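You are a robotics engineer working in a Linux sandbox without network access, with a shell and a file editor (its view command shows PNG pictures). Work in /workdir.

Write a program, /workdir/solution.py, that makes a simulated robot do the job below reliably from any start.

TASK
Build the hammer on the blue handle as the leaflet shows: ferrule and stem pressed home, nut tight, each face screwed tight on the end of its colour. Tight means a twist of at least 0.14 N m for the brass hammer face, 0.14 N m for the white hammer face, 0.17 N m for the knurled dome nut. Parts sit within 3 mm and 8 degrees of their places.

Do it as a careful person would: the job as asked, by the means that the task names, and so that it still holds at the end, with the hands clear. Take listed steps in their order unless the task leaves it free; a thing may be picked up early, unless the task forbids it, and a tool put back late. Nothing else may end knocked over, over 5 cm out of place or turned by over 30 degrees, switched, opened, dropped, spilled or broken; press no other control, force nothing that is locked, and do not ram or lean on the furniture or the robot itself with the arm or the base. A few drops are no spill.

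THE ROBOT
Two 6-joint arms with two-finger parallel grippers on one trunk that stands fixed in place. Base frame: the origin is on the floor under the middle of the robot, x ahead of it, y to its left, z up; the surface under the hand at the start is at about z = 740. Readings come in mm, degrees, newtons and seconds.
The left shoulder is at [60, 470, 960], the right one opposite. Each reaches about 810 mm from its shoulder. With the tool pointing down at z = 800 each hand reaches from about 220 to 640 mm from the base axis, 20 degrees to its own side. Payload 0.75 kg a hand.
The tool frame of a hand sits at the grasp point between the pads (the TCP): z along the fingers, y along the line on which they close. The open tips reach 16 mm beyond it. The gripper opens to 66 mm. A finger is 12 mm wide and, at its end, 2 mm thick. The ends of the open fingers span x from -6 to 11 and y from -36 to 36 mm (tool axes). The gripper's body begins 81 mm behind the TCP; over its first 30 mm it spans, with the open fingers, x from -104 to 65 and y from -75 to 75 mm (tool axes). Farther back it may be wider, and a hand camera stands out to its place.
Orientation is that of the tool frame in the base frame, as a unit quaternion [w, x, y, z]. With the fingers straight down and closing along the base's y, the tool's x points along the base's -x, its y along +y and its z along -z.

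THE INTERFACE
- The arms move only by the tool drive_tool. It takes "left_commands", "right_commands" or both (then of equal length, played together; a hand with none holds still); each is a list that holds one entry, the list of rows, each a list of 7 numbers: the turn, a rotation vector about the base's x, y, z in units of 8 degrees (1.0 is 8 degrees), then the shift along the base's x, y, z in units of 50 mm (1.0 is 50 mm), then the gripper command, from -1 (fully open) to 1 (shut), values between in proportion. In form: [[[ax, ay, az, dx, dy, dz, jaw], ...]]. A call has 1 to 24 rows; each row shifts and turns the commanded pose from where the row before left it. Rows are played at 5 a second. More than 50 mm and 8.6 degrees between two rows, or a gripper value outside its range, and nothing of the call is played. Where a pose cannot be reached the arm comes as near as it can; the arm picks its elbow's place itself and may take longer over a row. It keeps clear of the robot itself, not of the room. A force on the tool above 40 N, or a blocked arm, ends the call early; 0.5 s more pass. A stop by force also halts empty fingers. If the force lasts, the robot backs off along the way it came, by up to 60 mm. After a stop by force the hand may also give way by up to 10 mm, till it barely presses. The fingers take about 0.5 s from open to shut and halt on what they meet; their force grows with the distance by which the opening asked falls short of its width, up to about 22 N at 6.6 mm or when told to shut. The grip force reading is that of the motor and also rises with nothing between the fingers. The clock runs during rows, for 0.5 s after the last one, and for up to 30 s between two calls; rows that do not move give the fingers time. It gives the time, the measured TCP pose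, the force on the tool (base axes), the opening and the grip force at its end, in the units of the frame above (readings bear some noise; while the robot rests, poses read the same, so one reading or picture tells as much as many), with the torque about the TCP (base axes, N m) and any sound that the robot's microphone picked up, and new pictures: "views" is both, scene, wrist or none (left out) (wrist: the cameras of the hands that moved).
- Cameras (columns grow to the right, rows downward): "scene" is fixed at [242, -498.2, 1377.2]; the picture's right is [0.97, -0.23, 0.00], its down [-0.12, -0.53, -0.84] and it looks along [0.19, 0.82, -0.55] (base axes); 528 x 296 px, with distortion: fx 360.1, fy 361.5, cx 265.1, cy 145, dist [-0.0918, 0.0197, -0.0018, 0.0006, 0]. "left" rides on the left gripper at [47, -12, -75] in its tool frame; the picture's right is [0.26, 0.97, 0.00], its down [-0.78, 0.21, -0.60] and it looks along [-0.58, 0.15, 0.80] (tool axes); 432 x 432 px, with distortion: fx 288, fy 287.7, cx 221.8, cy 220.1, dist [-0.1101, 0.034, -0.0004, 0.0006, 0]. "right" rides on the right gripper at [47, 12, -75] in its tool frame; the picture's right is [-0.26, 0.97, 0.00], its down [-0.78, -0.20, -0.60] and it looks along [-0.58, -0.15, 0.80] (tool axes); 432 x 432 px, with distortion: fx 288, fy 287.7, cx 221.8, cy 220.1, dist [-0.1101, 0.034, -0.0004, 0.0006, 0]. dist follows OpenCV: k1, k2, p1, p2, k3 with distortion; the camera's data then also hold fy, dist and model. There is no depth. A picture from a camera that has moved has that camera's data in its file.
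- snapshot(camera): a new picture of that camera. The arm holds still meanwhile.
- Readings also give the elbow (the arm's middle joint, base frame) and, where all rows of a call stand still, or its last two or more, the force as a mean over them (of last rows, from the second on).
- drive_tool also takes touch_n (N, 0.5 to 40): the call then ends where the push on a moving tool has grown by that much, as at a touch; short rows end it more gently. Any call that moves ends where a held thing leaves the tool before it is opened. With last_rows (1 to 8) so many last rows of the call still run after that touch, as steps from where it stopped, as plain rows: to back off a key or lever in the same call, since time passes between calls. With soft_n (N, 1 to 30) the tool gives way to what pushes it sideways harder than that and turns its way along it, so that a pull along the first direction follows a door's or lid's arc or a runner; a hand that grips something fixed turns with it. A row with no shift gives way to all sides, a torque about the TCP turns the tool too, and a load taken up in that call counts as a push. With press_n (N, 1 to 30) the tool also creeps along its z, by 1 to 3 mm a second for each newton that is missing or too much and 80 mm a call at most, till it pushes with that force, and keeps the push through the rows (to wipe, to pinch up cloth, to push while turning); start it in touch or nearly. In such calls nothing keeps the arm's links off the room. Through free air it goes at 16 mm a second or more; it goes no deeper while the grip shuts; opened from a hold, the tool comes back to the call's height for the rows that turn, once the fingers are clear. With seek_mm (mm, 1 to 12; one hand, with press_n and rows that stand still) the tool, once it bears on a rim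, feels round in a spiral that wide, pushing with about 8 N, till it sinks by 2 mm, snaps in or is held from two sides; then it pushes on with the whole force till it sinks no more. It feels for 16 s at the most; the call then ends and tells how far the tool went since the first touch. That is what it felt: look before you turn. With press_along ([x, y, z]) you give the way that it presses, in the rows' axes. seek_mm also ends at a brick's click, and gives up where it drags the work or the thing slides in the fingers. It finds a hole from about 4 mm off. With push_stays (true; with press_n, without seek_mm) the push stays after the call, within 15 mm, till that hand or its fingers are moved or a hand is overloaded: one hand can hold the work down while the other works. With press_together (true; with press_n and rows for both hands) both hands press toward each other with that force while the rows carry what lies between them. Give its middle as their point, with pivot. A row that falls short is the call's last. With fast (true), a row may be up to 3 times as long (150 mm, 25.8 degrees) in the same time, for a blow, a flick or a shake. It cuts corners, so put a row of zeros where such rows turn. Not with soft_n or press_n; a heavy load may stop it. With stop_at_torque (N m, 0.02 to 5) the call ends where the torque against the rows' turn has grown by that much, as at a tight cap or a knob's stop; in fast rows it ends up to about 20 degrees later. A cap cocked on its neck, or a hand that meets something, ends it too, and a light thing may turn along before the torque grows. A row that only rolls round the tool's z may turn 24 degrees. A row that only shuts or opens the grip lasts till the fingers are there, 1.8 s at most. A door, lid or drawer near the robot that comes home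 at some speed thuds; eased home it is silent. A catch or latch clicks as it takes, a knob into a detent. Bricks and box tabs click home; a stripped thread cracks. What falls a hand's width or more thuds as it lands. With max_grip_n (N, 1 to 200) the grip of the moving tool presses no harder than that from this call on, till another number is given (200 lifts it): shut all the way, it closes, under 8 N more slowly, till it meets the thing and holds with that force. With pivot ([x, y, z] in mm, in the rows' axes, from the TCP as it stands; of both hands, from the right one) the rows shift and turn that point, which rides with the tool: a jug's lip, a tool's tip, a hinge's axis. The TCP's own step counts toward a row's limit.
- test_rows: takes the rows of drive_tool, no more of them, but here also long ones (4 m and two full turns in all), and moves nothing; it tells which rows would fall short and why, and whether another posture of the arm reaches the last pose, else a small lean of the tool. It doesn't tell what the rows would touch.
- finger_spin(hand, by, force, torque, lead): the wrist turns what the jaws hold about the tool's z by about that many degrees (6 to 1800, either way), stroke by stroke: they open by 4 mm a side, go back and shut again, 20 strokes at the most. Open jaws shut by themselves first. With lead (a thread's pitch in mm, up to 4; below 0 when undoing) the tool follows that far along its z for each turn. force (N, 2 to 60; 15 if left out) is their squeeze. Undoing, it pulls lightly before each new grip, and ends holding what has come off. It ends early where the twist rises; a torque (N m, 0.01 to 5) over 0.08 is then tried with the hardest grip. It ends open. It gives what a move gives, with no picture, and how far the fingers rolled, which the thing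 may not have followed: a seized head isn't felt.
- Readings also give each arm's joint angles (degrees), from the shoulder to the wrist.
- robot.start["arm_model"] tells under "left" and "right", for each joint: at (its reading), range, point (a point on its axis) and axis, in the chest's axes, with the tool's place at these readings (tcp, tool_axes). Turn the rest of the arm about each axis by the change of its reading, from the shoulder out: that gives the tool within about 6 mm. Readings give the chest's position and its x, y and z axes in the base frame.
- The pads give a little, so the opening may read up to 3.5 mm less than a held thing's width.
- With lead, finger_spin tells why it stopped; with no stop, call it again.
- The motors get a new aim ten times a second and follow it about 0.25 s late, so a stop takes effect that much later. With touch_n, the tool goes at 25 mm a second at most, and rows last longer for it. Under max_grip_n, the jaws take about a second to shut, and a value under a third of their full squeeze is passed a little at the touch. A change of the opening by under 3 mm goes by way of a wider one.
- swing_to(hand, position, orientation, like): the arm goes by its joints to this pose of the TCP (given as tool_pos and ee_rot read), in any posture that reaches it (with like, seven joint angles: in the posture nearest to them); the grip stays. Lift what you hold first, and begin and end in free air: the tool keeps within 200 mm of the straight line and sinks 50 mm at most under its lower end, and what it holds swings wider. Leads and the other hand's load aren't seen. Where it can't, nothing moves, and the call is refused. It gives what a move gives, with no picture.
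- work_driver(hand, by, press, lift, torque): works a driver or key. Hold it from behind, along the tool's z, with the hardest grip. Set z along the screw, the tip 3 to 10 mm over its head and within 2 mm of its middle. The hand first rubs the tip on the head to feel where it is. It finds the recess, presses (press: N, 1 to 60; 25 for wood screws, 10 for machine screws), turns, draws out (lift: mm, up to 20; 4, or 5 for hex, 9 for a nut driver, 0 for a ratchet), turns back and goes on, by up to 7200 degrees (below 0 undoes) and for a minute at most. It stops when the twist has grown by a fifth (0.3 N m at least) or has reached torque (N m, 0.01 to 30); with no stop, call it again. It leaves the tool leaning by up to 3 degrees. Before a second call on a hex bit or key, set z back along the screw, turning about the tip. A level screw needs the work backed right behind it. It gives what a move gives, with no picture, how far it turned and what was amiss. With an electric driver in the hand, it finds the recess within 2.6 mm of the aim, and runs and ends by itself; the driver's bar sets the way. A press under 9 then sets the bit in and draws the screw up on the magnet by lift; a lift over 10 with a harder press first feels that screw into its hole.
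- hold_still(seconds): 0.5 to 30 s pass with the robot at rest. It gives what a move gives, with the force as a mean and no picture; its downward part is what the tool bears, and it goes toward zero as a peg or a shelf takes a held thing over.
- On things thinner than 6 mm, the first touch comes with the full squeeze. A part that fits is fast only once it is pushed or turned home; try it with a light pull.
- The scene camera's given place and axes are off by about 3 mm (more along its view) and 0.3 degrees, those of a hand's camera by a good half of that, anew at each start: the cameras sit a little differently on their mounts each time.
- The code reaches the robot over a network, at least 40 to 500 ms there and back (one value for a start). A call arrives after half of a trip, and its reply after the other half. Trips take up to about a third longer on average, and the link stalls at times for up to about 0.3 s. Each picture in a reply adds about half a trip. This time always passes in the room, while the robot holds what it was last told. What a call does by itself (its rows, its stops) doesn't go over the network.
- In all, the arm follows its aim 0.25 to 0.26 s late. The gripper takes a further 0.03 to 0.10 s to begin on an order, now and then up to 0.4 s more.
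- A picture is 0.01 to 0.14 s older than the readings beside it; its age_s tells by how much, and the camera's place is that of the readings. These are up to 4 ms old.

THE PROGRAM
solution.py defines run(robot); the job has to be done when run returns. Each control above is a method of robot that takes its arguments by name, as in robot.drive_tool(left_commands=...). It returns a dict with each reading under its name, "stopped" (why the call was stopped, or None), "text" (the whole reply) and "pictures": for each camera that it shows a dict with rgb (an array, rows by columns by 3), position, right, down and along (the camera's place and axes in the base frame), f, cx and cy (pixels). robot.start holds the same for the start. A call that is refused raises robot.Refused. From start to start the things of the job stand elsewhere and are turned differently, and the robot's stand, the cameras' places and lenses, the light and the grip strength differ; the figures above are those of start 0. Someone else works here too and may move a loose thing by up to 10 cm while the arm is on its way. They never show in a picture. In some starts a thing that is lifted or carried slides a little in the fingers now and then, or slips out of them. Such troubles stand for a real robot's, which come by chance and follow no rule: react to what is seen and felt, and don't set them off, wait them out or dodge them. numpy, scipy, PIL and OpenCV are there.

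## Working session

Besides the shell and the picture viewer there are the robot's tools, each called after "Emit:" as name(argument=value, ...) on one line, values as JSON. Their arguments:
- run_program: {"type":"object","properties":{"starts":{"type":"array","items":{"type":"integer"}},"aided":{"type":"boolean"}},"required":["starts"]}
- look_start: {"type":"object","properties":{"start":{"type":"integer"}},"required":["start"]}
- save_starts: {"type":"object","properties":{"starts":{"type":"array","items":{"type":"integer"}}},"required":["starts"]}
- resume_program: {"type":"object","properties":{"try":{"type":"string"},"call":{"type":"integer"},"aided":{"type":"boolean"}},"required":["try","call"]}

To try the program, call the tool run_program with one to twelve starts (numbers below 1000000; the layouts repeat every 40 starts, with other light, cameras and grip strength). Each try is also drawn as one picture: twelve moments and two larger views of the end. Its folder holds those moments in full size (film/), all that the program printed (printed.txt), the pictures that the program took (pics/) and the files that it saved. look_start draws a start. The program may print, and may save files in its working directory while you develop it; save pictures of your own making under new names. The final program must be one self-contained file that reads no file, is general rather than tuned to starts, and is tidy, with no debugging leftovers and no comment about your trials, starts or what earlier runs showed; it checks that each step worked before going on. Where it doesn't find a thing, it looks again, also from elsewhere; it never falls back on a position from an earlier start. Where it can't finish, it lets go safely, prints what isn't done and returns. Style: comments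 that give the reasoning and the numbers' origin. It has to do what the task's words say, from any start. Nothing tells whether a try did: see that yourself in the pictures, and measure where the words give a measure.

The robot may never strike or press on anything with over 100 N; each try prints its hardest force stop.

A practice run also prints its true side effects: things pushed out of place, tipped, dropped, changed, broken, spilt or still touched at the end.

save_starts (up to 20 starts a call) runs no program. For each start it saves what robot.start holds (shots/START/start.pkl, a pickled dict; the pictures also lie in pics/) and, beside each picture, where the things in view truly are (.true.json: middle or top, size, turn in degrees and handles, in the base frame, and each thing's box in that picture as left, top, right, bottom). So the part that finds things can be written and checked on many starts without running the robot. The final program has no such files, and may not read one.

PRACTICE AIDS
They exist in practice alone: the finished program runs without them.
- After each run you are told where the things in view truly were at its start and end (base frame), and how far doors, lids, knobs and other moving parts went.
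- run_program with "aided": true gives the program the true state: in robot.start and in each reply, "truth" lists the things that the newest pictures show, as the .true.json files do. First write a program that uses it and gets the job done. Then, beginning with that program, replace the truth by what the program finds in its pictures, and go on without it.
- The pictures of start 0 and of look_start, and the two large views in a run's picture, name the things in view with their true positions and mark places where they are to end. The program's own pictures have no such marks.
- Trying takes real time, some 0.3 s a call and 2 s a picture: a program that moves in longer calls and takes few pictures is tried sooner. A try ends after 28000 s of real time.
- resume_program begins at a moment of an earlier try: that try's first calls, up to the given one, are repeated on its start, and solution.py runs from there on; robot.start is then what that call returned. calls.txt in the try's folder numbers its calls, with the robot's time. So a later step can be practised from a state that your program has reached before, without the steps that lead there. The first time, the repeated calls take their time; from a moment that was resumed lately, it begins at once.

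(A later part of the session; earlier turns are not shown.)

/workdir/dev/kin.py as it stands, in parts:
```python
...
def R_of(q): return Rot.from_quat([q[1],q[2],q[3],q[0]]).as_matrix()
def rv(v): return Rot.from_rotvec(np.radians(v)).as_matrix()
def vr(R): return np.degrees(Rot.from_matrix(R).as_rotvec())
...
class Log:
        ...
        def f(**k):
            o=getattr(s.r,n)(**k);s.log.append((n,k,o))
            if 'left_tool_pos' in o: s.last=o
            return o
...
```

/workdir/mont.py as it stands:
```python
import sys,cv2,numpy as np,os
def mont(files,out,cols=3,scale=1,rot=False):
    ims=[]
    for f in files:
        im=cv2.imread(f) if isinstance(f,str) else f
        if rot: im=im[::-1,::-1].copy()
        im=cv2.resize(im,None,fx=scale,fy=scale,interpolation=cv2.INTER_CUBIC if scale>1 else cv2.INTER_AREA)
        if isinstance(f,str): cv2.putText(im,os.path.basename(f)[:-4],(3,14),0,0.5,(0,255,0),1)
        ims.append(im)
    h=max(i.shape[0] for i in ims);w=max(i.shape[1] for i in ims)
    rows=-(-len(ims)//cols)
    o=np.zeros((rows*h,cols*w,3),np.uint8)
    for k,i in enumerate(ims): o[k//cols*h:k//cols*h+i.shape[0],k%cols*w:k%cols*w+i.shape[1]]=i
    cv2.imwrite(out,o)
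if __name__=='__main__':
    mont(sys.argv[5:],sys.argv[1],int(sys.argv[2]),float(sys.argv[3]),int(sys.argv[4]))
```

```bash
cd /workdir; cat > t.py <<'E'
import sys;sys.path.insert(0,'dev')
from kin import *
from mont import mont
L=pickle.load(open('runs/007_start0/log.pkl','rb'))
ims=[((p['rgb'][:,:,::-1]/255)**0.6*255).astype(np.uint8)[:300,60:400] for n,k,o in L[1:] for p in o.get('pictures',{}).values()]
mont(ims[:6],'v/b.png',3,1.5,True)
E
python3 t.py
```

```text
(no output)
```

View /workdir/v/b.png

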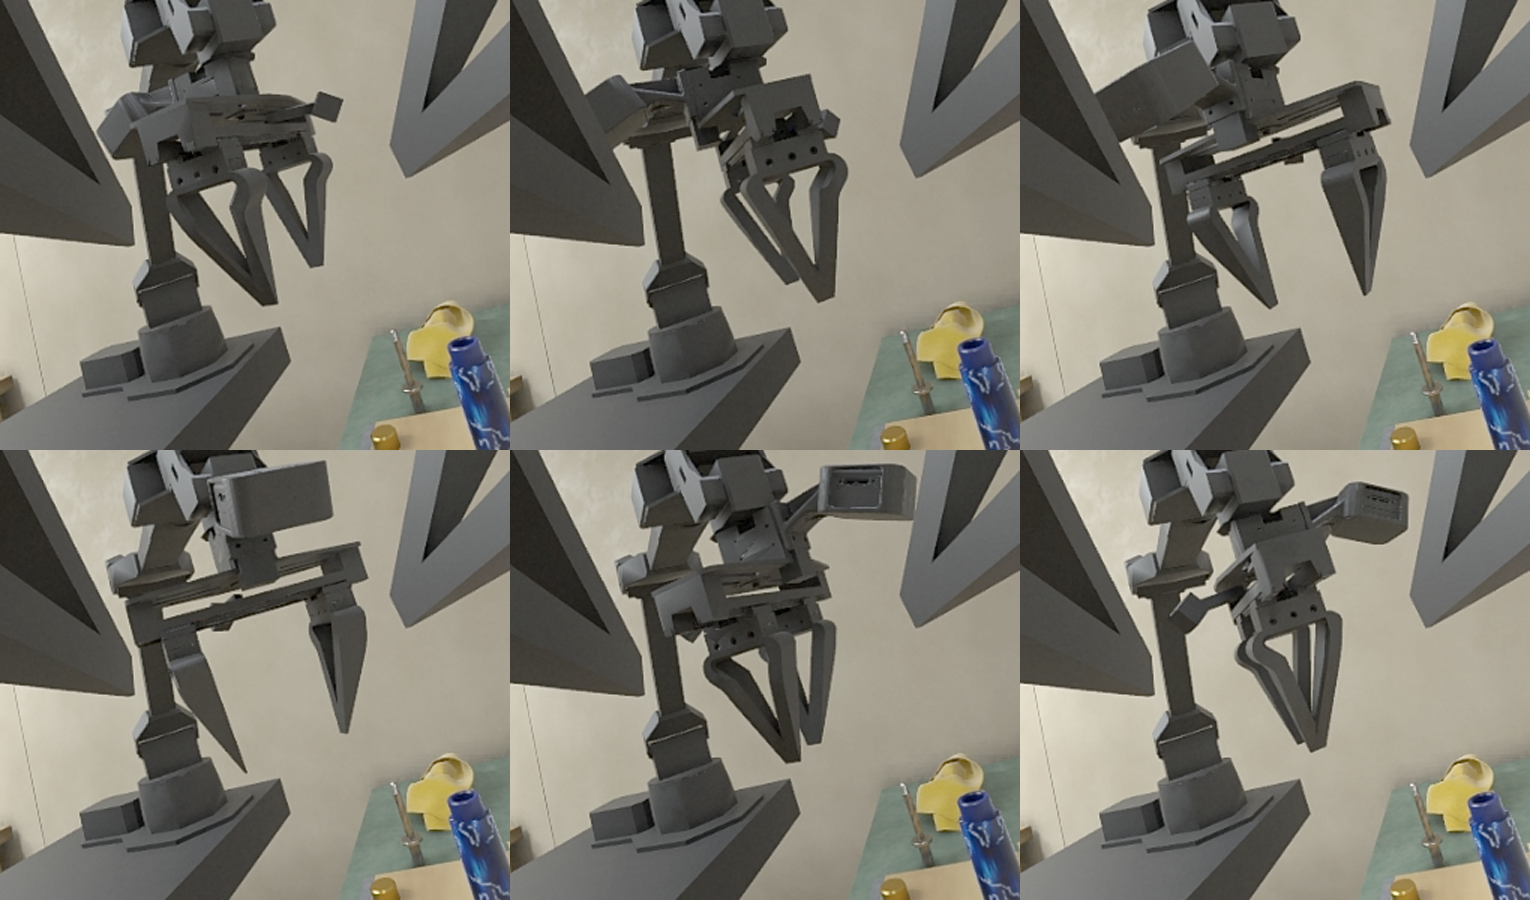

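```bash
cd /workdir; cat > dev/vis.py <<'E'
from kin import *
from scipy.optimize import least_squares
class Cam:
    def __init__(s,pic):
        s.f=np.array([pic['f'],pic['fy']]);s.c=np.array([pic['cx'],pic['cy']]);s.d=np.array(pic['dist'])
        s.R=Rot.from_matrix(np.c_[pic['right'],pic['down'],pic['along']]).as_matrix();s.p=np.array(pic['position'],float);s.rgb=pic['rgb']
    def pix(s,C):
        z=np.maximum(C[...,2],1e-3);x=C[...,0]/z;y=C[...,1]/z;r2=np.minimum(x*x+y*y,1.6);k1,k2,p1,p2,k3=s.d
        g=1+k1*r2+k2*r2*r2
        return np.stack([x*g+2*p1*x*y+p2*(r2+2*x*x),y*g+p1*(r2+2*y*y)+2*p2*x*y],-1)*s.f+s.c
    def proj(s,X): return s.pix((np.asarray(X,float)-s.p)@s.R)
def load(run):
    L=pickle.load(open(f'runs/{run}/log.pkl','rb'));D=[]
    for n,k,o in L[1:]:
        for h,p in (o.get('pictures') or {}).items():
            if h=='scene':continue
            c=Cam(p);c.o=o;c.h=h;c.w=o[h+'_gripper_width'];c.tp=np.array(o[h+'_tool_pos']);c.tR=R_of(o[h+'_ee_rot']);c.q=np.array(o[h+'_joint angles'])[J]
            c.mp=c.tR.T@(c.p-c.tp);c.mR=c.tR.T@c.R;D.append(c)
    return L,D
E
cat > t.py <<'E'
import sys;sys.path.insert(0,'dev')
from vis import *
L,D=load('006_start2')
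c=D[2];off={46:(0,0),28:(864,0),16:(0,624),0:(864,624)}
obs={'tip+':{(46,1):(581,121),(28,1):(1395,110),(16,1):(498,725),(46,-1):(315,57),(28,-1):(1233,69),(16,-1):(405,702)},
'tip-':{(46,1):(559,167),(28,1):(1377,156),(16,1):(481,772),(46,-1):(308,110),(28,-1):(1225,120),(16,-1):(394,750)},
'apex':{(46,1):(597,213),(28,1):(1407,201),(16,1):(506,817),(46,-1):(274,143),(28,-1):(1200,158),(16,-1):(378,790)},
'corner':{(46,1):(762,424),(28,1):(1543,413),(16,1):(622,1030),(0,1):(1387,1017),(46,-1):(108,320),(28,-1):(1087,342),(16,-1):(297,980)},
'crease':{(46,1):(800,326),(28,1):(1583,311),(16,1):(655,922),(0,1):(1420,905),(46,-1):(130,192),(28,-1):(1110,217),(16,-1):(326,853)},
'creaseout':{(28,1):(1720,322),(16,1):(805,935),(0,1):(1595,922),(28,-1):(893,152),(16,-1):(105,793),(0,-1):(1083,816)},
'winbase':{(46,-1):(73,608),(28,-1):(1036,620),(16,-1):(241,1250)},
'bulgeout':{(0,-1):(1018,801),(0,1):(1695,935),(16,-1):(5,771)},
'basein':{(0,1):(1503,1165),(16,1):(770,1175),(28,1):(1716,556),(0,-1):(1258,1137),(16,-1):(219,1114),(28,-1):(960,470)}}
for n,ob in obs.items():
    def res(X): return np.concatenate([c.pix((np.array([X[0],s*(w/2+X[1]),X[2]])-c.mp)@c.mR)-((np.array(uv)-off[w]+[0,240])/2-.25) for (w,s),uv in ob.items()])
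    r=least_squares(res,[0,0,0]);print(n,r.x,np.abs(r.fun).max().round(2))
E
python3 t.py
```

```text
tip+ [ 2.13  1.86 23.56] 3.24
tip- [-8.42  1.6  23.06] 3.3
apex [-4.6   3.72  3.36] 3.91
corner [  4.35   8.05 -42.4 ] 13.53
crease [ 15.03   7.68 -37.7 ] 13.29
creaseout [ 14.85  26.34 -35.19] 7.21
winbase [-17.17   8.34 -58.22] 0.94
bulgeout [ 21.06  28.7  -42.42] 10.23
basein [ 14.63   9.21 -59.92] 13.36
```

```bash
cd /workdir; cat >> t.py <<'E'
print(c.mp)
N=list(obs)
def res(x):
    mp=np.array([47,x[0],-75]);mR=rv(x[1:4])@c.mR
    return np.concatenate([c.pix((np.array([X[0],s*(w/2+X[1]),X[2]])-mp)@mR)-((np.array(uv)-off[w]+[0,240])/2-.25) for n,X in zip(N,x[4:].reshape(-1,3)) for (w,s),uv in obs[n].items()]+[x[1:4]/0.5])
r=least_squares(res,np.r_[-12,0,0,0,np.tile([0,0,-20.],len(N))]);print(r.x[:4],np.abs(r.fun).max(),r.fun.std())
for n,X in zip(N,r.x[4:].reshape(-1,3)):print(n,X)
print(c.pix((np.array([[6,23,16],[-6,23,16],[0,23,0]])-c.mp)@c.mR)*2-[0,240])
E
python3 t.py | tail -14
```

```text
[ 47.4  -13.86 -74.57]
[-11.46   0.2    0.     0.24] 4.432559232307824 1.1561761574385117
tip+ [ 6.91 -0.11 11.83]
tip- [-2.56 -0.3  11.64]
apex [ 1.06  1.48 -6.19]
corner [  9.54   5.27 -46.99]
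crease [ 18.85   4.93 -42.94]
creaseout [ 18.5   21.97 -40.54]
winbase [-17.45   6.26 -58.71]
bulgeout [ 24.74  23.7  -47.83]
basein [ 18.68   6.82 -62.31]
[[583.47 119.83]
 [558.83 173.46]
 [588.21 199.07]]
```

```bash
cd /workdir; cat >> dev/vis.py <<'E'
def lin(rgb): return ((rgb/255.)**2.2).astype(np.float32)
def edges(img,uv,n,half,pol=None,width=1):
    s=np.arange(-half-1,half+1.01,0.5);t=np.c_[-n[:,1],n[:,0]]
    P=0
    for k in range(-width,width+1):
        m=(uv[:,None]+k*t[:,None]+s[None,:,None]*n[:,None]).astype(np.float32)
        P=P+cv2.remap(img,m[...,0],m[...,1],cv2.INTER_LINEAR,borderMode=cv2.BORDER_REPLICATE)
    P=P/(2*width+1)
    G=(P[:,2:]-P[:,:-2]);s=s[1:-1]
    g=np.linalg.norm(G,axis=2)
    if pol is not None:
        g=np.where((G.sum(2)*pol[:,None])<0,0,g)
    rel=g/(np.sqrt(P[:,1:-1].mean(2))+0.05)
    pk=(g[:,1:-1]>=g[:,:-2])&(g[:,1:-1]>g[:,2:])
    sc=np.where(pk,np.minimum(rel[:,1:-1],0.15),0)*np.exp(-0.5*(s[1:-1]/half)**2)
    i=sc.argmax(1)+1;r=np.arange(len(uv))
    a,b,c=g[r,i-1],g[r,i],g[r,i+1]
    d=s[i]+0.25*(a-c)/np.minimum(a-2*b+c,-1e-9)
    return d,np.where(pk[r,i-1],rel[r,i],0)
def seg(a,b,n,m=0.08):
    t=np.linspace(m,1-m,n)[:,None];a=np.array(a,float);b=np.array(b,float)
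    return np.stack([a+(b-a)*t,a+(b-a)*t+(b-a)/np.linalg.norm(b-a)*0.2],1)
def normals(uv2):
    t=uv2[:,1]-uv2[:,0];t/=np.linalg.norm(t,axis=1)[:,None]+1e-12
    return np.c_[-t[:,1],t[:,0]]
def inside(uv,m=5): return (uv>m).all(-1)&(uv<431-m).all(-1)
E
cat > dev/fing.py <<'E'
from vis import *
def fpts(g,w):
    xt,xm,zt,yt,th,xc,yc,xb,yb=g
    P=np.concatenate([seg([xc,yc,-38],[xt,th,zt],24),seg([xt,yt,zt],[xm,yt,zt],8,0.2),seg([xm,yt,zt],[xb,yb,-56],24,0.04)])+[0,w/2,0]
    return np.concatenate([P,(P*[1,-1,1])[:,::-1]])
def fuv(c,g,x): return c.pix((fpts(g,c.w)-c.mp-x[:3])@(rv(x[3:6])@c.mR))
def ffit(groups,g,free):
    x=np.zeros(6*len(groups));x=np.r_[x,g] if free else x
    for half in [14,8,4,2,2]:
        ob=[]
        for k,G in enumerate(groups):
            for c in G:
                u=fuv(c,x[-9:] if free else g,x[6*k:]);n=normals(u);d,s=edges(lin(c.rgb),u[:,0],n,half,np.ones(len(n)))
                ok=inside(u[:,0])&(s>0.04);ob.append((c,k,ok,n[ok],(u[:,0]+n*d[:,None])[ok]))
        def res(x): return np.concatenate([((fuv(c,x[-9:] if free else g,x[6*k:])[ok,0]-m)*n).sum(1) for c,k,ok,n,m in ob]+[(x[:6*len(groups)].reshape(-1,6)/[3,3,3,.3,.3,.3]).ravel()]+([(x[-9:]-g)*0.01] if free else []))
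        r=least_squares(res,x,loss='cauchy',f_scale=half/4,x_scale=1.0,diff_step=None);x=r.x
    return x,np.median(abs(r.fun)),len(r.fun)
if __name__=='__main__':
    L,D=load('006_start2')
    g=np.array([6.9,-2.6,11.8,0,1.5,18,21,-21,6])
    for c in D[:5]:c.mp=np.array([47,-11.5,-75])
    x,e,n=ffit([D[:5],D[9:14]],g,True);print(x,e,n);g=x[-9:]
    X=[];M=[]
    for s in range(40):
        o=pickle.load(open(f'shots/{s}/start.pkl','rb'))
        for h in ['left','right']:
            c=Cam(o['pictures'][h]);c.w=o[h+'_gripper_width'];tR=R_of(o[h+'_ee_rot']);c.mp=tR.T@(c.p-o[h+'_tool_pos']);c.mR=tR.T@c.R
            x,e,n=ffit([[c]],g,False);X.append([*x,e,n]);M.append(np.r_[c.mp,c.mp+x[:3]])
    X=np.array(X);M=np.array(M)
    for k in (0,1): print(np.median(X[k::2],0),X[k::2].std(0),M[k::2].mean(0),M[k::2].std(0))
E
cd dev; sed -i "s#f'runs/#f'/workdir/runs/#" vis.py; sed -i "s#f'shots/#f'/workdir/shots/#" fing.py; time python3 fing.py
```

```text
[  2.64  -0.83   1.02  -0.22   0.06   0.1   -0.85   0.72  -1.86   0.36  -0.01   0.53   9.05  -0.65  13.98  -0.27   2.44  19.48  25.15 -26.48   7.08] 0.2693332882023912 1060
[  0.3   -0.05  -2.42  -0.16  -0.01  -0.08   0.08 101.5 ] [1.74 1.29 2.07 0.1  0.12 0.21 0.03 4.66] [ 47.25 -12.32 -74.93  47.74 -12.58 -77.03] [1.03 0.97 0.18 1.32 1.01 2.1 ]
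[ 0.2   0.15 -2.14  0.13 -0.06  0.11  0.08 98.  ] [1.39 1.41 1.77 0.21 0.1  0.5  0.02 4.48] [ 47.2   12.56 -75.1   47.37  12.96 -77.28] [0.48 0.43 0.21 1.37 1.31 1.71]
real	0m6.840s
user	0m8.066s
sys	0m0.655s
```

```bash
cd /workdir/dev; cat > t.py <<'E'
from fing import *
for r in ['005_start0','005_start2','006_start2']:
    L,D=load(r)
    for h in ['left','right']:
        M=np.array([np.r_[c.mp,vr(c.mR@[d for d in D if d.h==h][0].mR.T)] for c in D if c.h==h]);print(r,h,M.mean(0),M.std(0))
L,D=load('006_start2')
g=np.array([9.05,-0.65,13.98,-0.27,2.44,19.48,25.15,-26.48,7.08])
for c in D[:5]+D[9:14]:
    x,e,n=ffit([[c]],g,False);print(c.w,c.mp+x[:3],x[3:],e,n)
E
python3 t.py
```

```text
005_start0 left [ 47.5  -12.35 -75.36   0.01   0.12  -0.03] [0.89 0.94 0.34 0.06 0.06 0.04]
005_start0 right [ 47.01  12.8  -75.12   0.06   0.06   0.07] [0.37 0.33 0.18 0.07 0.05 0.05]
005_start2 left [ 46.43 -12.57 -74.67   0.15   0.03  -0.01] [0.61 0.86 0.31 0.09 0.07 0.04]
005_start2 right [ 47.08  12.25 -75.11   0.14  -0.04  -0.01] [0.45 0.4  0.19 0.07 0.1  0.04]
006_start2 left [ 47.25 -13.32 -74.47   0.05  -0.04   0.  ] [0.2  0.59 0.13 0.05 0.03 0.05]
006_start2 right [ 47.45  12.14 -75.48  -0.01  -0.01  -0.03] [0.16 0.24 0.67 0.07 0.08 0.03]
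65.9 [ 49.59 -12.47 -73.92] [-0.25  0.02  0.04] 0.05372072098581092 100
56.0 [ 49.63 -12.48 -73.98] [-0.22  0.02  0.02] 0.05497918367998986 106
46.1 [ 49.7  -12.57 -74.1 ] [-0.31  0.08  0.05] 0.0744701388446968 111
36.0 [ 49.57 -12.45 -73.84] [-0.3   0.13  0.03] 0.06300248623350357 116
28.0 [ 49.53 -12.47 -73.73] [-0.42  0.03  0.04] 0.0658048684955396 117
65.9 [ 46.66  12.3  -76.59] [ 0.15 -0.16  0.14] 0.050329837898186985 101
56.0 [ 46.69  12.36 -76.74] [ 0.17 -0.1   0.22] 0.07128168903389595 109
46.1 [ 46.8   12.34 -76.84] [ 0.12 -0.05  0.18] 0.062271408484149846 114
36.0 [ 46.67  12.34 -76.53] [ 0.06 -0.13  0.21] 0.05142211635218829 117
28.0 [ 46.64  12.25 -76.38] [ 0.13 -0.06  0.14] 0.05591941025101091 118
```

```bash
cd /workdir/dev
cat > scene.py <<'E'
from vis import *
from fing import ffit
from scipy.spatial import ConvexHull
import itertools
FG=np.array([8.55,-1.15,16.1,-0.27,2.44,19.4,26.05,-27.8,7.3])
def hull(P): return np.unique(ConvexHull(np.array(P,float)).equations.round(6),axis=0)
def corners(*r): return np.array(list(itertools.product(*r)),float)
def hides(E,o,X,grow=0,stop=0.0):
    a=E[:,:3]@o+E[:,3]-grow;b=(X-o)@E[:,:3].T
    t=-a/np.where(abs(b)<1e-9,1e-9,b)
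    t0=np.where(b<0,t,0).max(1);t1=np.where(b>=0,t,9).min(1)
    return np.maximum(t0,0)<np.minimum(t1,1-stop/np.linalg.norm(X-o,axis=1))
BL=[[8.6,-.3,16.1],[-1.2,-.3,16.1],[8.6,2.4,16.1],[-1.2,2.4,16.1],[20,5,-38],[20,26,-38],[-30,7.6,-62],[-30,26,-62],[20,7.6,-62],[20,26,-62],[-21,26,-38]]
BS=[[x,y,z] for x,z in[(20,-37),(26,-43),(28,-50),(26,-57),(20,-61),(0,-50)] for y in(5.5,26.5)]
BC=corners([-28,21],[7.3,30],[-58,-85])
def fingers(w): return [hull((np.array(P)+[0,w/2,0])*[1,s,1]) for P in(BL,BS,BC) for s in(1,-1)]
def boxedges(lo,hi,eye,ns):
    out=[]
    for k in range(3):
        i,j=(k+1)%3,(k+2)%3
        for si in(0,1):
            for sj in(0,1):
                fi=(eye[i]>hi[i]) if si else (eye[i]<lo[i]);fj=(eye[j]>hi[j]) if sj else (eye[j]<lo[j])
                a=np.zeros(3);a[i]=(lo,hi)[si][i];a[j]=(lo,hi)[sj][j];b=a.copy();a[k]=lo[k];b[k]=hi[k]
                if ns[k]==0: continue
                if (si==sj)==fi: a,b=b,a
                out.append((seg(a,b,ns[k],0.5/ns[k]),np.full(ns[k],fi!=fj)))
    return np.concatenate([o[0] for o in out]),np.concatenate([o[1] for o in out])
G0=dict(bx0=-135,bx1=115,by0=-230,by1=230,lx0=107,lx1=115,lz=772,ly=230,mx0=-157,mx1=300,my0=-252,my1=252,kx=40,ky=50,kz=790,hr=11,hz=907,bz0=742)
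def static(g,eye):
    A=[boxedges([g['bx0'],g['by0'],g['bz0']],[g['bx1'],g['by1'],754],eye,[24,40,0]),
       boxedges([g['lx0'],-g['ly'],754],[g['lx1'],g['ly'],g['lz']],eye,[0,40,0]),
       boxedges([-g['kx'],-g['ky'],754],[g['kx'],g['ky'],g['kz']],eye,[12,14,5]),
       boxedges([g['mx0'],g['my0'],740],[g['mx1'],g['my1'],742],eye,[20,20,0])]
    A[0][1][A[0][0][:,0,0]>100]=False;A[1][1][A[1][0][:,0,2]<760]=False;A[3][1][A[3][0][:,0,0]>120]=False
    t=np.linspace(0,2*np.pi,24,endpoint=False)[:,None]+[0,0.02]
    C=np.stack([g['hr']*np.cos(t),g['hr']*np.sin(t),g['hz']+0*t],-1)
    A.append((C,(C[:,0,:2]*(eye-C[:,0])[:,:2]).sum(1)<0))
    return np.concatenate([a[0] for a in A]),np.concatenate([a[1] for a in A]),np.concatenate([np.full(len(a[1]),k) for k,a in zip([0,0,1,2,3],A)])
t_=np.linspace(0,2*np.pi,10,endpoint=False)
OCC=[(hull(corners([-40,40],[-50,50],[754,790])),[0,2],3),(hull([[15*np.cos(t),15*np.sin(t),z] for t in t_ for z in(760,907)]),[0,1,2],3),(hull(corners([-135,115],[-230,230],[742,754])),[2],2)]
def channels(rgb):
    l=np.log(cv2.GaussianBlur(rgb.astype(np.float32),(0,0),0.7)+12)
    return [2.0*(l[...,2]-l[...,0]),l[...,0]*0.5+l[...,1]*0.5,3*(2*l[...,1]-l[...,0]-l[...,2])/2,l[...,0]-l[...,2]]
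def visible(c,R,p,H,g,fgrow=1.5):
    X,v,k=static(g,p-H);C=(X[:,0]+H-p)@R
    v=v&(C[:,2]>10)&(np.abs(C[:,:2]).max(1)<0.9*C[:,2])&inside(c.pix(C))
    for E,ks,gr in OCC: v&=~(hides(E,p-H,X[:,0],gr)&np.isin(k,ks))
    Xt=C@c.mR.T+c.mp
    for E in c.fing: v&=~hides(E,c.mp,Xt,fgrow)
    return X,v,k
def coarse(c,H,g):
    X,v,k=static(g,c.p-H)
    for E,ks,gr in OCC: v&=~(hides(E,c.p-H,X[:,0],gr)&np.isin(k,ks))
    C=(X+H-c.p)@c.R;v&=np.abs(C[:,0,:2]).max(1)<1.1*C[:,0,2];C=C[v];k=k[v];n=normals(c.pix(C))
    ch=channels(c.rgb);uu,vv=np.meshgrid(np.arange(0,432,4)+1.5,np.arange(0,432,4)+1.5)
    K=np.array([[c.f[0],0,c.c[0]],[0,c.f[1],c.c[1]],[0,0,1]])
    ray=np.c_[cv2.undistortPoints(np.c_[uu.ravel(),vv.ravel()][:,None],K,c.d)[:,0],np.ones(uu.size)]*300
    m=np.zeros(uu.size,bool)
    for E in c.fing: m|=hides(E,c.mp,ray@c.mR.T+c.mp,1.5)
    m=cv2.resize(1-m.reshape(uu.shape).astype(np.float32),(432,432));c.mask=m
    G=[]
    for x in ch:
        gr=np.dstack([cv2.Sobel(x,-1,1,0),cv2.Sobel(x,-1,0,1)])/8;a=np.linalg.norm(gr,axis=2,keepdims=True)
        G.append(np.pad(cv2.GaussianBlur(gr*a/(a*a+0.1**2)*m[...,None],(0,0),3),((1,1),(1,1),(0,0))))
    G=np.array(G)
    W=corners(np.arange(-9,9.1,.75),np.arange(-9,9.1,.75),np.arange(-9,9.1,1.5));Rs=Rot.from_rotvec(np.radians(W)).as_matrix()
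    uv=np.clip(np.rint(c.pix(C[None,:,0]@Rs)).astype(int)+1,0,433)
    sc=(G[k[None],uv[...,1],uv[...,0]]*n).sum((1,2));i=sc.argmax()
    return c.R@Rs[i],sc[i]
def measure(c,R,p,H,g,half):
    X,v,k=visible(c,R,p,H,g);u=c.pix((X+H-p)@R);n=normals(u);d=np.zeros(len(v))
    for kk,x in enumerate(c.ch):
        s=v&(k==kk)
        if not s.any():continue
        d1,st=edges(x[...,None]*0.3+5,u[s,0],n[s],half,np.ones(s.sum()))
        d2,st2=edges(c.lin,u[s,0]+n[s]*d1[:,None],n[s],2)
        d[s]=d1+d2;v[s]=(st>0.01)&(st2>0.01)
    return v,n[v],(u[:,0]+n*d[:,None])[v]
def refine(c,R,p,H,g,halves=(10,6,3,2)):
    for half in halves:
        v,n,m=measure(c,R,p,H,g,half);X=static(g,p-H)[0][v,0]+H
        def res(x): return np.r_[((c.pix((X-p-x[:3])@(rv(x[3:])@R))-m)*n).sum(1),(p+x[:3]-c.p)/30]
        r=least_squares(res,np.zeros(6),loss='cauchy',f_scale=half/5);p=p+r.x[:3];R=rv(r.x[3:])@R
    c.obs=(v,n,m);c.TR=R;c.Tp=p;c.err=r.fun[:-3];c.sd=np.sqrt(np.diag(np.linalg.inv(r.jac.T@r.jac+1e-6*np.eye(6))))*0.5
def draw(c,H,g):
    im=cv2.resize(c.rgb[:,:,::-1],None,fx=2,fy=2);X,v,k=visible(c,c.TR,c.Tp,H,g);u=c.pix((X+H-c.Tp)@c.TR);n=normals(u)
    for a,b in zip(u[v,0],n[v]): cv2.line(im,tuple(np.rint(a*2+.5).astype(int)),tuple(np.rint(a*2+.5+b*6).astype(int)),(0,0,255))
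    cs,_=cv2.findContours(cv2.resize((c.mask>.5).astype(np.uint8),None,fx=2,fy=2),1,1);cv2.drawContours(im,cs,-1,(0,255,0))
    return im
if __name__=='__main__':
    from mont import mont
    out={}
    for run in ['005_start15','005_start0','005_start2','005_start13']:
        L,D=load(run);H=np.array([t['centre'] for t in L[0][2]['truth'] if 'handle' in t['name']][0])*[1,1,0]
        for h in['left','right']:
            Dh=[c for c in D if c.h==h];mp=np.mean([c.mp for c in Dh],0);mR=Rot.from_matrix([c.mR for c in Dh]).mean().as_matrix()
            for c in Dh:c.mp0=c.mp;c.mp=mp;c.mR=mR
            xs=np.array([ffit([[c]],FG,False)[0] for c in Dh if c.w>25]);x=np.median(xs,0);print(run,h,mp+x[:3],x[3:],np.median(abs(xs-x),0))
            for c in Dh:c.mp=mp+x[:3];c.mR=rv(x[3:])@mR
        for c in D:
            c.fing=fingers(c.w);c.ch=channels(c.rgb);c.lin=lin(c.rgb);R,sc=coarse(c,H,G0);refine(c,R,c.p,H,G0)
            tR=c.TR@c.mR.T;tp=c.Tp-tR@c.mp
            if run=='005_start15' and c.h=='left':print(c.q,'n',len(c.err),round(np.median(abs(c.err)),2),'dp',tp-c.tp,'dR',vr(tR@c.tR.T),'sd',c.sd[:3].max().round(1))
            del c.ch,c.lin
        out[run]=(H,D)
        if run=='005_start15': mont([draw(c,H,G0) for c in D[1:60:15]],'../v/a.png',2,0.8)
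    pickle.dump(out,open('cal.pkl','wb'))
E
time python3 scene.py
```

```text
005_start15 left [ 46.44 -13.7  -75.76] [-0.06 -0.1  -0.16] [0.1  0.09 0.4  0.02 0.01 0.04]
005_start15 right [ 47.08  11.86 -75.24] [ 0.16 -0.15  0.14] [0.1  0.05 0.43 0.02 0.01 0.01]Traceback (most recent call last):
  File "/workdir/dev/scene.py", line 102, in <module>
    c.fing=fingers(c.w);c.ch=channels(c.rgb);c.lin=lin(c.rgb);R,sc=coarse(c,H,G0);refine(c,R,c.p,H,G0)
                                                                                  ~~~~~~^^^^^^^^^^^^^^
  File "/workdir/dev/scene.py", line 82, in refine
    v,n,m=measure(c,R,p,H,g,half);X=static(g,p-H)[0][v,0]+H
          ~~~~~~~^^^^^^^^^^^^^^^^
  File "/workdir/dev/scene.py", line 76, in measure
    d1,st=edges(x[...,None]*0.3+5,u[s,0],n[s],half,np.ones(s.sum()))
          ~~~~~^^^^^^^^^^^^^^^^^^^^^^^^^^^^^^^^^^^^^^^^^^^^^^^^^^^^^
  File "/workdir/dev/vis.py", line 29, in edges
    g=np.linalg.norm(G,axis=2)
    return sqrt(add.reduce(s, axis=axis, keepdims=keepdims))
                ~~~~~~~~~~^^^^^^^^^^^^^^^^^^^^^^^^^^^^^^^^^
numpy.exceptions.AxisError: axis 2 is out of bounds for array of dimension 2

real	0m3.233s
user	0m2.624s
sys	0m0.570s
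```

View /workdir/v/a.png

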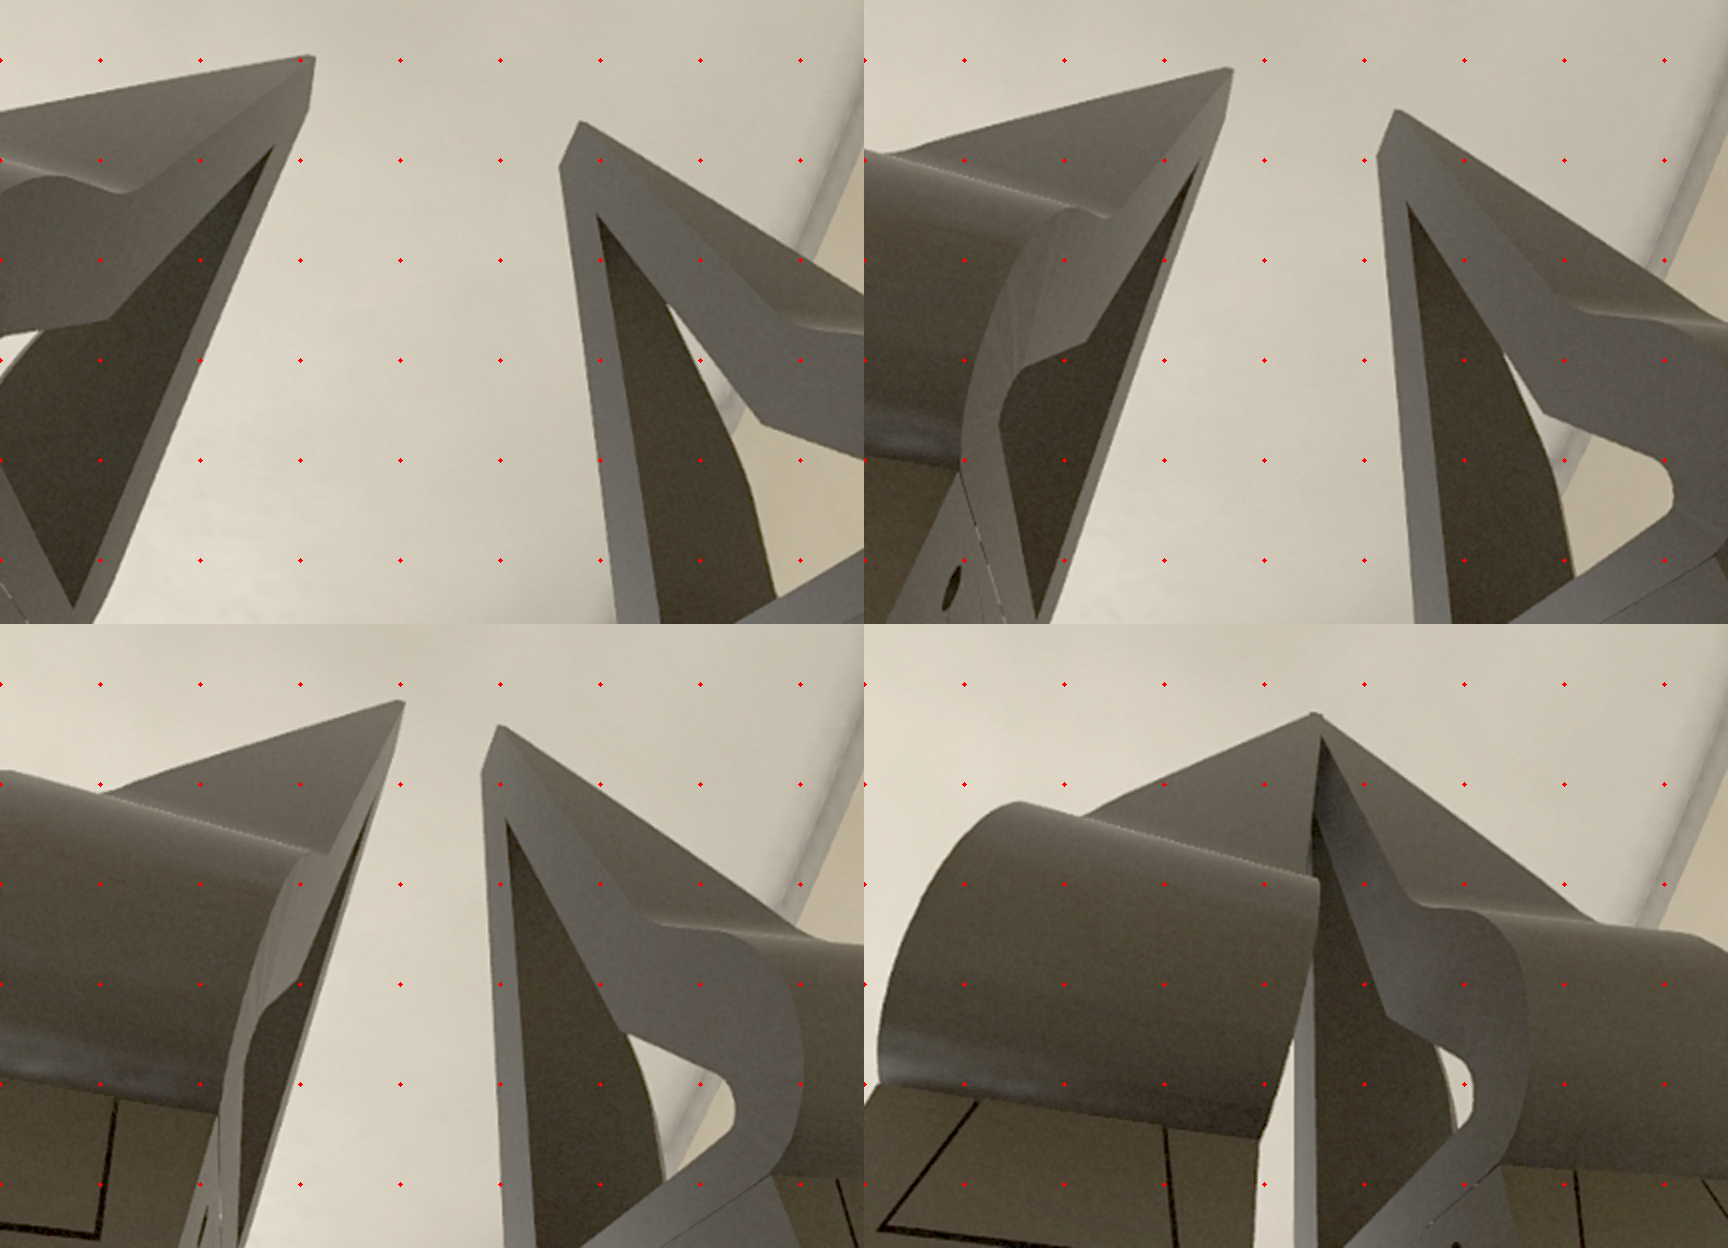

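```bash
cd /workdir/dev; rm -f ../v/*.png; sed -i 's#P=P/(2\*width+1)#P=np.atleast_3d(P/(2*width+1))#' vis.py; time python3 scene.py
```

```text
005_start15 left [ 46.44 -13.7  -75.76] [-0.06 -0.1  -0.16] [0.1  0.09 0.4  0.02 0.01 0.04]
005_start15 right [ 47.08  11.86 -75.24] [ 0.16 -0.15  0.14] [0.1  0.05 0.43 0.02 0.01 0.01]
[  33.3    8.1   94.6   14.5   42.6 -147.6] n 57 0.19 dp [47.35 -8.29  4.57] dR [ 5.48 -1.6  -4.02] sd 2.8
[  34.    18.    94.4   26.3   38.5 -144.6] n 28 0.32 dp [-15.72   0.52   4.  ] dR [ 4.67  9.94 -7.93] sd 1.4
[  33.9   29.3   63.3   -5.5   86.7 -139.3] n 12 0.24 dp [ 5.6   6.54 13.48] dR [ 3.04 14.22 -4.58] sd 15.1
[  31.5   24.5   61.6   11.7   85.4 -130.6] n 28 0.07 dp [ 11.49 -32.96  21.04] dR [-2.83 -8.37  0.2 ] sd 3.5
[  37.5    9.5  101.     4.6   52.6 -129.7] n 15 0.06 dp [16.2   8.75 -1.35] dR [ 2.82 -8.79  0.17] sd 3.3
[  58.8   16.4   78.3  -15.6   63.5 -116.5] n 24 0.16 dp [13.73 30.23 -3.69] dR [ 1.51 -8.22 -2.06] sd 3.3
[   7.3   -5.1  107.7   18.2   68.  -113.6] n 45 0.9 dp [ 15.5    9.77 -10.42] dR [ 7.59 -1.72  3.76] sd 2.3
[  58.6   18.    74.2  -20.1   62.7 -113.2] n 23 0.18 dp [-35.82  52.85  -8.21] dR [-1.83  1.8  -4.7 ] sd 3.7
[  35.6    3.3   92.3   -8.3   68.2 -101.2] n 27 0.05 dp [ 59.52   1.96 128.62] dR [-0.42 24.34 -3.37] sd 13.4
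[ 25.7  16.8  87.7  -7.5  58.1 -96.9] n 33 0.54 dp [ 4.73 16.59 -1.69] dR [ -5.51 -13.43  -3.13] sd 1.8
[ 22.2   2.8 108.8  27.6  55.2 -75.8] n 37 0.14 dp [ 5.75 14.23  7.78] dR [ -8.33 -11.91  -0.13] sd 4.0
[ 43.   19.3  74.6  -6.9  82.  -72.7] n 49 0.1 dp [59.48 -9.14  1.36] dR [ 4.95  1.35 -4.14] sd 3.6
[ 49.3   6.8  83.3 -21.1  76.2 -65.3] n 50 0.22 dp [14.53 11.13 -6.49] dR [ 2.94 -6.94 -2.57] sd 5.3
[ 26.6  22.8  56.    1.5 100.6 -60.6] n 20 0.12 dp [ 6.22 -1.92 79.38] dR [ -1.62 -16.9   -1.4 ] sd 15.2
[ 39.6  28.6  54.8   8.1 102.5 -13.3] n 20 0.09 dp [ 14.24 -63.59 -34.94] dR [15.77 -6.88 -4.84] sd 6.8
[54.3 34.9 51.3  1.4 99.5 -9.1] n 26 0.07 dp [ 13.96  36.73 -13.67] dR [  1.27 -10.09  -2.18] sd 4.3
[ 23.3 -27.7 129.8  34.3  48.8  -9.3] n 30 0.17 dp [-7.19 14.57  0.33] dR [ 3.57 -6.32 -1.78] sd 4.1
[45.1 -0.6 88.4  2.7 91.2 -4.2] n 31 0.19 dp [ 25.81  -6.11 -53.46] dR [-12.58  -8.35  -3.95] sd 3.6
[ 66.6  -3.7  95.3 -21.7  76.2  -4.1] n 42 0.44 dp [ 18.68 -51.   -14.59] dR [ 8.61 -7.98 -0.9 ] sd 2.7
[44.   3.  96.4  0.  81.1 13.7] n 31 0.32 dp [ 16.49  54.82 -44.65] dR [ -6.55 -11.47  -3.38] sd 19.8
[41.4 27.2 70.1  1.5 85.1 24.1] n 8 0.1 dp [ 29.37 -67.76  15.26] dR [ 13.53 -17.24  -1.45] sd 22.6
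[ 15.1  -6.6 105.1  39.3  73.9  27.6] n 48 0.11 dp [ 3.03  2.45 -6.88] dR [  4.88 -10.51  -1.78] sd 2.2
[36.9 19.7 89.9 15.2 43.5 47.9] n 13 0.09 dp [13.77  8.35 12.51] dR [  0.82   2.   -17.69] sd 27.7
[36.4 20.  69.4  5.5 85.2 53.6] n 13 0.25 dp [18.17 -9.11 -8.19] dR [-3.43 -3.65 -1.7 ] sd 12.9
[48.9 21.2 74.5  8.2 67.3 86.4] n 31 0.09 dp [ -2.15   2.22 -10.87] dR [  6.16 -13.72  -2.67] sd 1.4
[ 58.7  37.   54.8  -6.8  85.1 109.6] n 24 0.05 dp [14.48  0.13  7.47] dR [  1.99 -10.87  -2.63] sd 15.0
[ 33.3  22.4  67.9  22.7  69.1 113.3] n 22 0.05 dp [ 18.68 -63.05  25.37] dR [ 28.04  -7.48 -12.44] sd 22.0
[ 53.2  28.3  50.1 -12.9  85.4 150.1] n 21 0.12 dp [63.71 98.81 16.54] dR [-10.64  25.08  -0.76] sd 5.8
[ 70.5  17.9  71.4 -23.7  82.6 153.3] n 28 0.24 dp [26.09  0.63  1.03] dR [ 2.9  -6.02 -2.21] sd 13.9
[ 43.2  -4.  116.    2.1  28.6 162.9] n 34 0.12 dp [ 12.78 -34.13   8.64] dR [-0.17 -9.96 -2.14] sd 15.0
005_start0 left [ 49.56 -12.27 -75.72] [-0.15  0.02 -0.11] [0.02 0.05 0.09 0.02 0.02 0.02]
005_start0 right [ 49.14  13.27 -76.46] [ 0.04 -0.06  0.02] [0.05 0.03 0.04 0.01 0.02 0.01]
005_start2 left [ 49.06 -12.42 -71.84] [-0.23  0.09 -0.05] [0.05 0.04 0.15 0.02 0.02 0.01]
005_start2 right [ 46.14  12.33 -74.52] [ 0.16 -0.11  0.11] [0.06 0.03 0.23 0.03 0.02 0.02]
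005_start13 left [ 46.41 -12.48 -74.76] [-0.12 -0.09 -0.23] [0.1  0.05 0.08 0.02 0.01 0.02]
005_start13 right [ 47.72  12.56 -77.08] [0.15 0.   0.01] [0.1  0.03 0.11 0.02 0.01 0.01]
real	1m6.790s
user	0m58.089s
sys	0m7.811s
```

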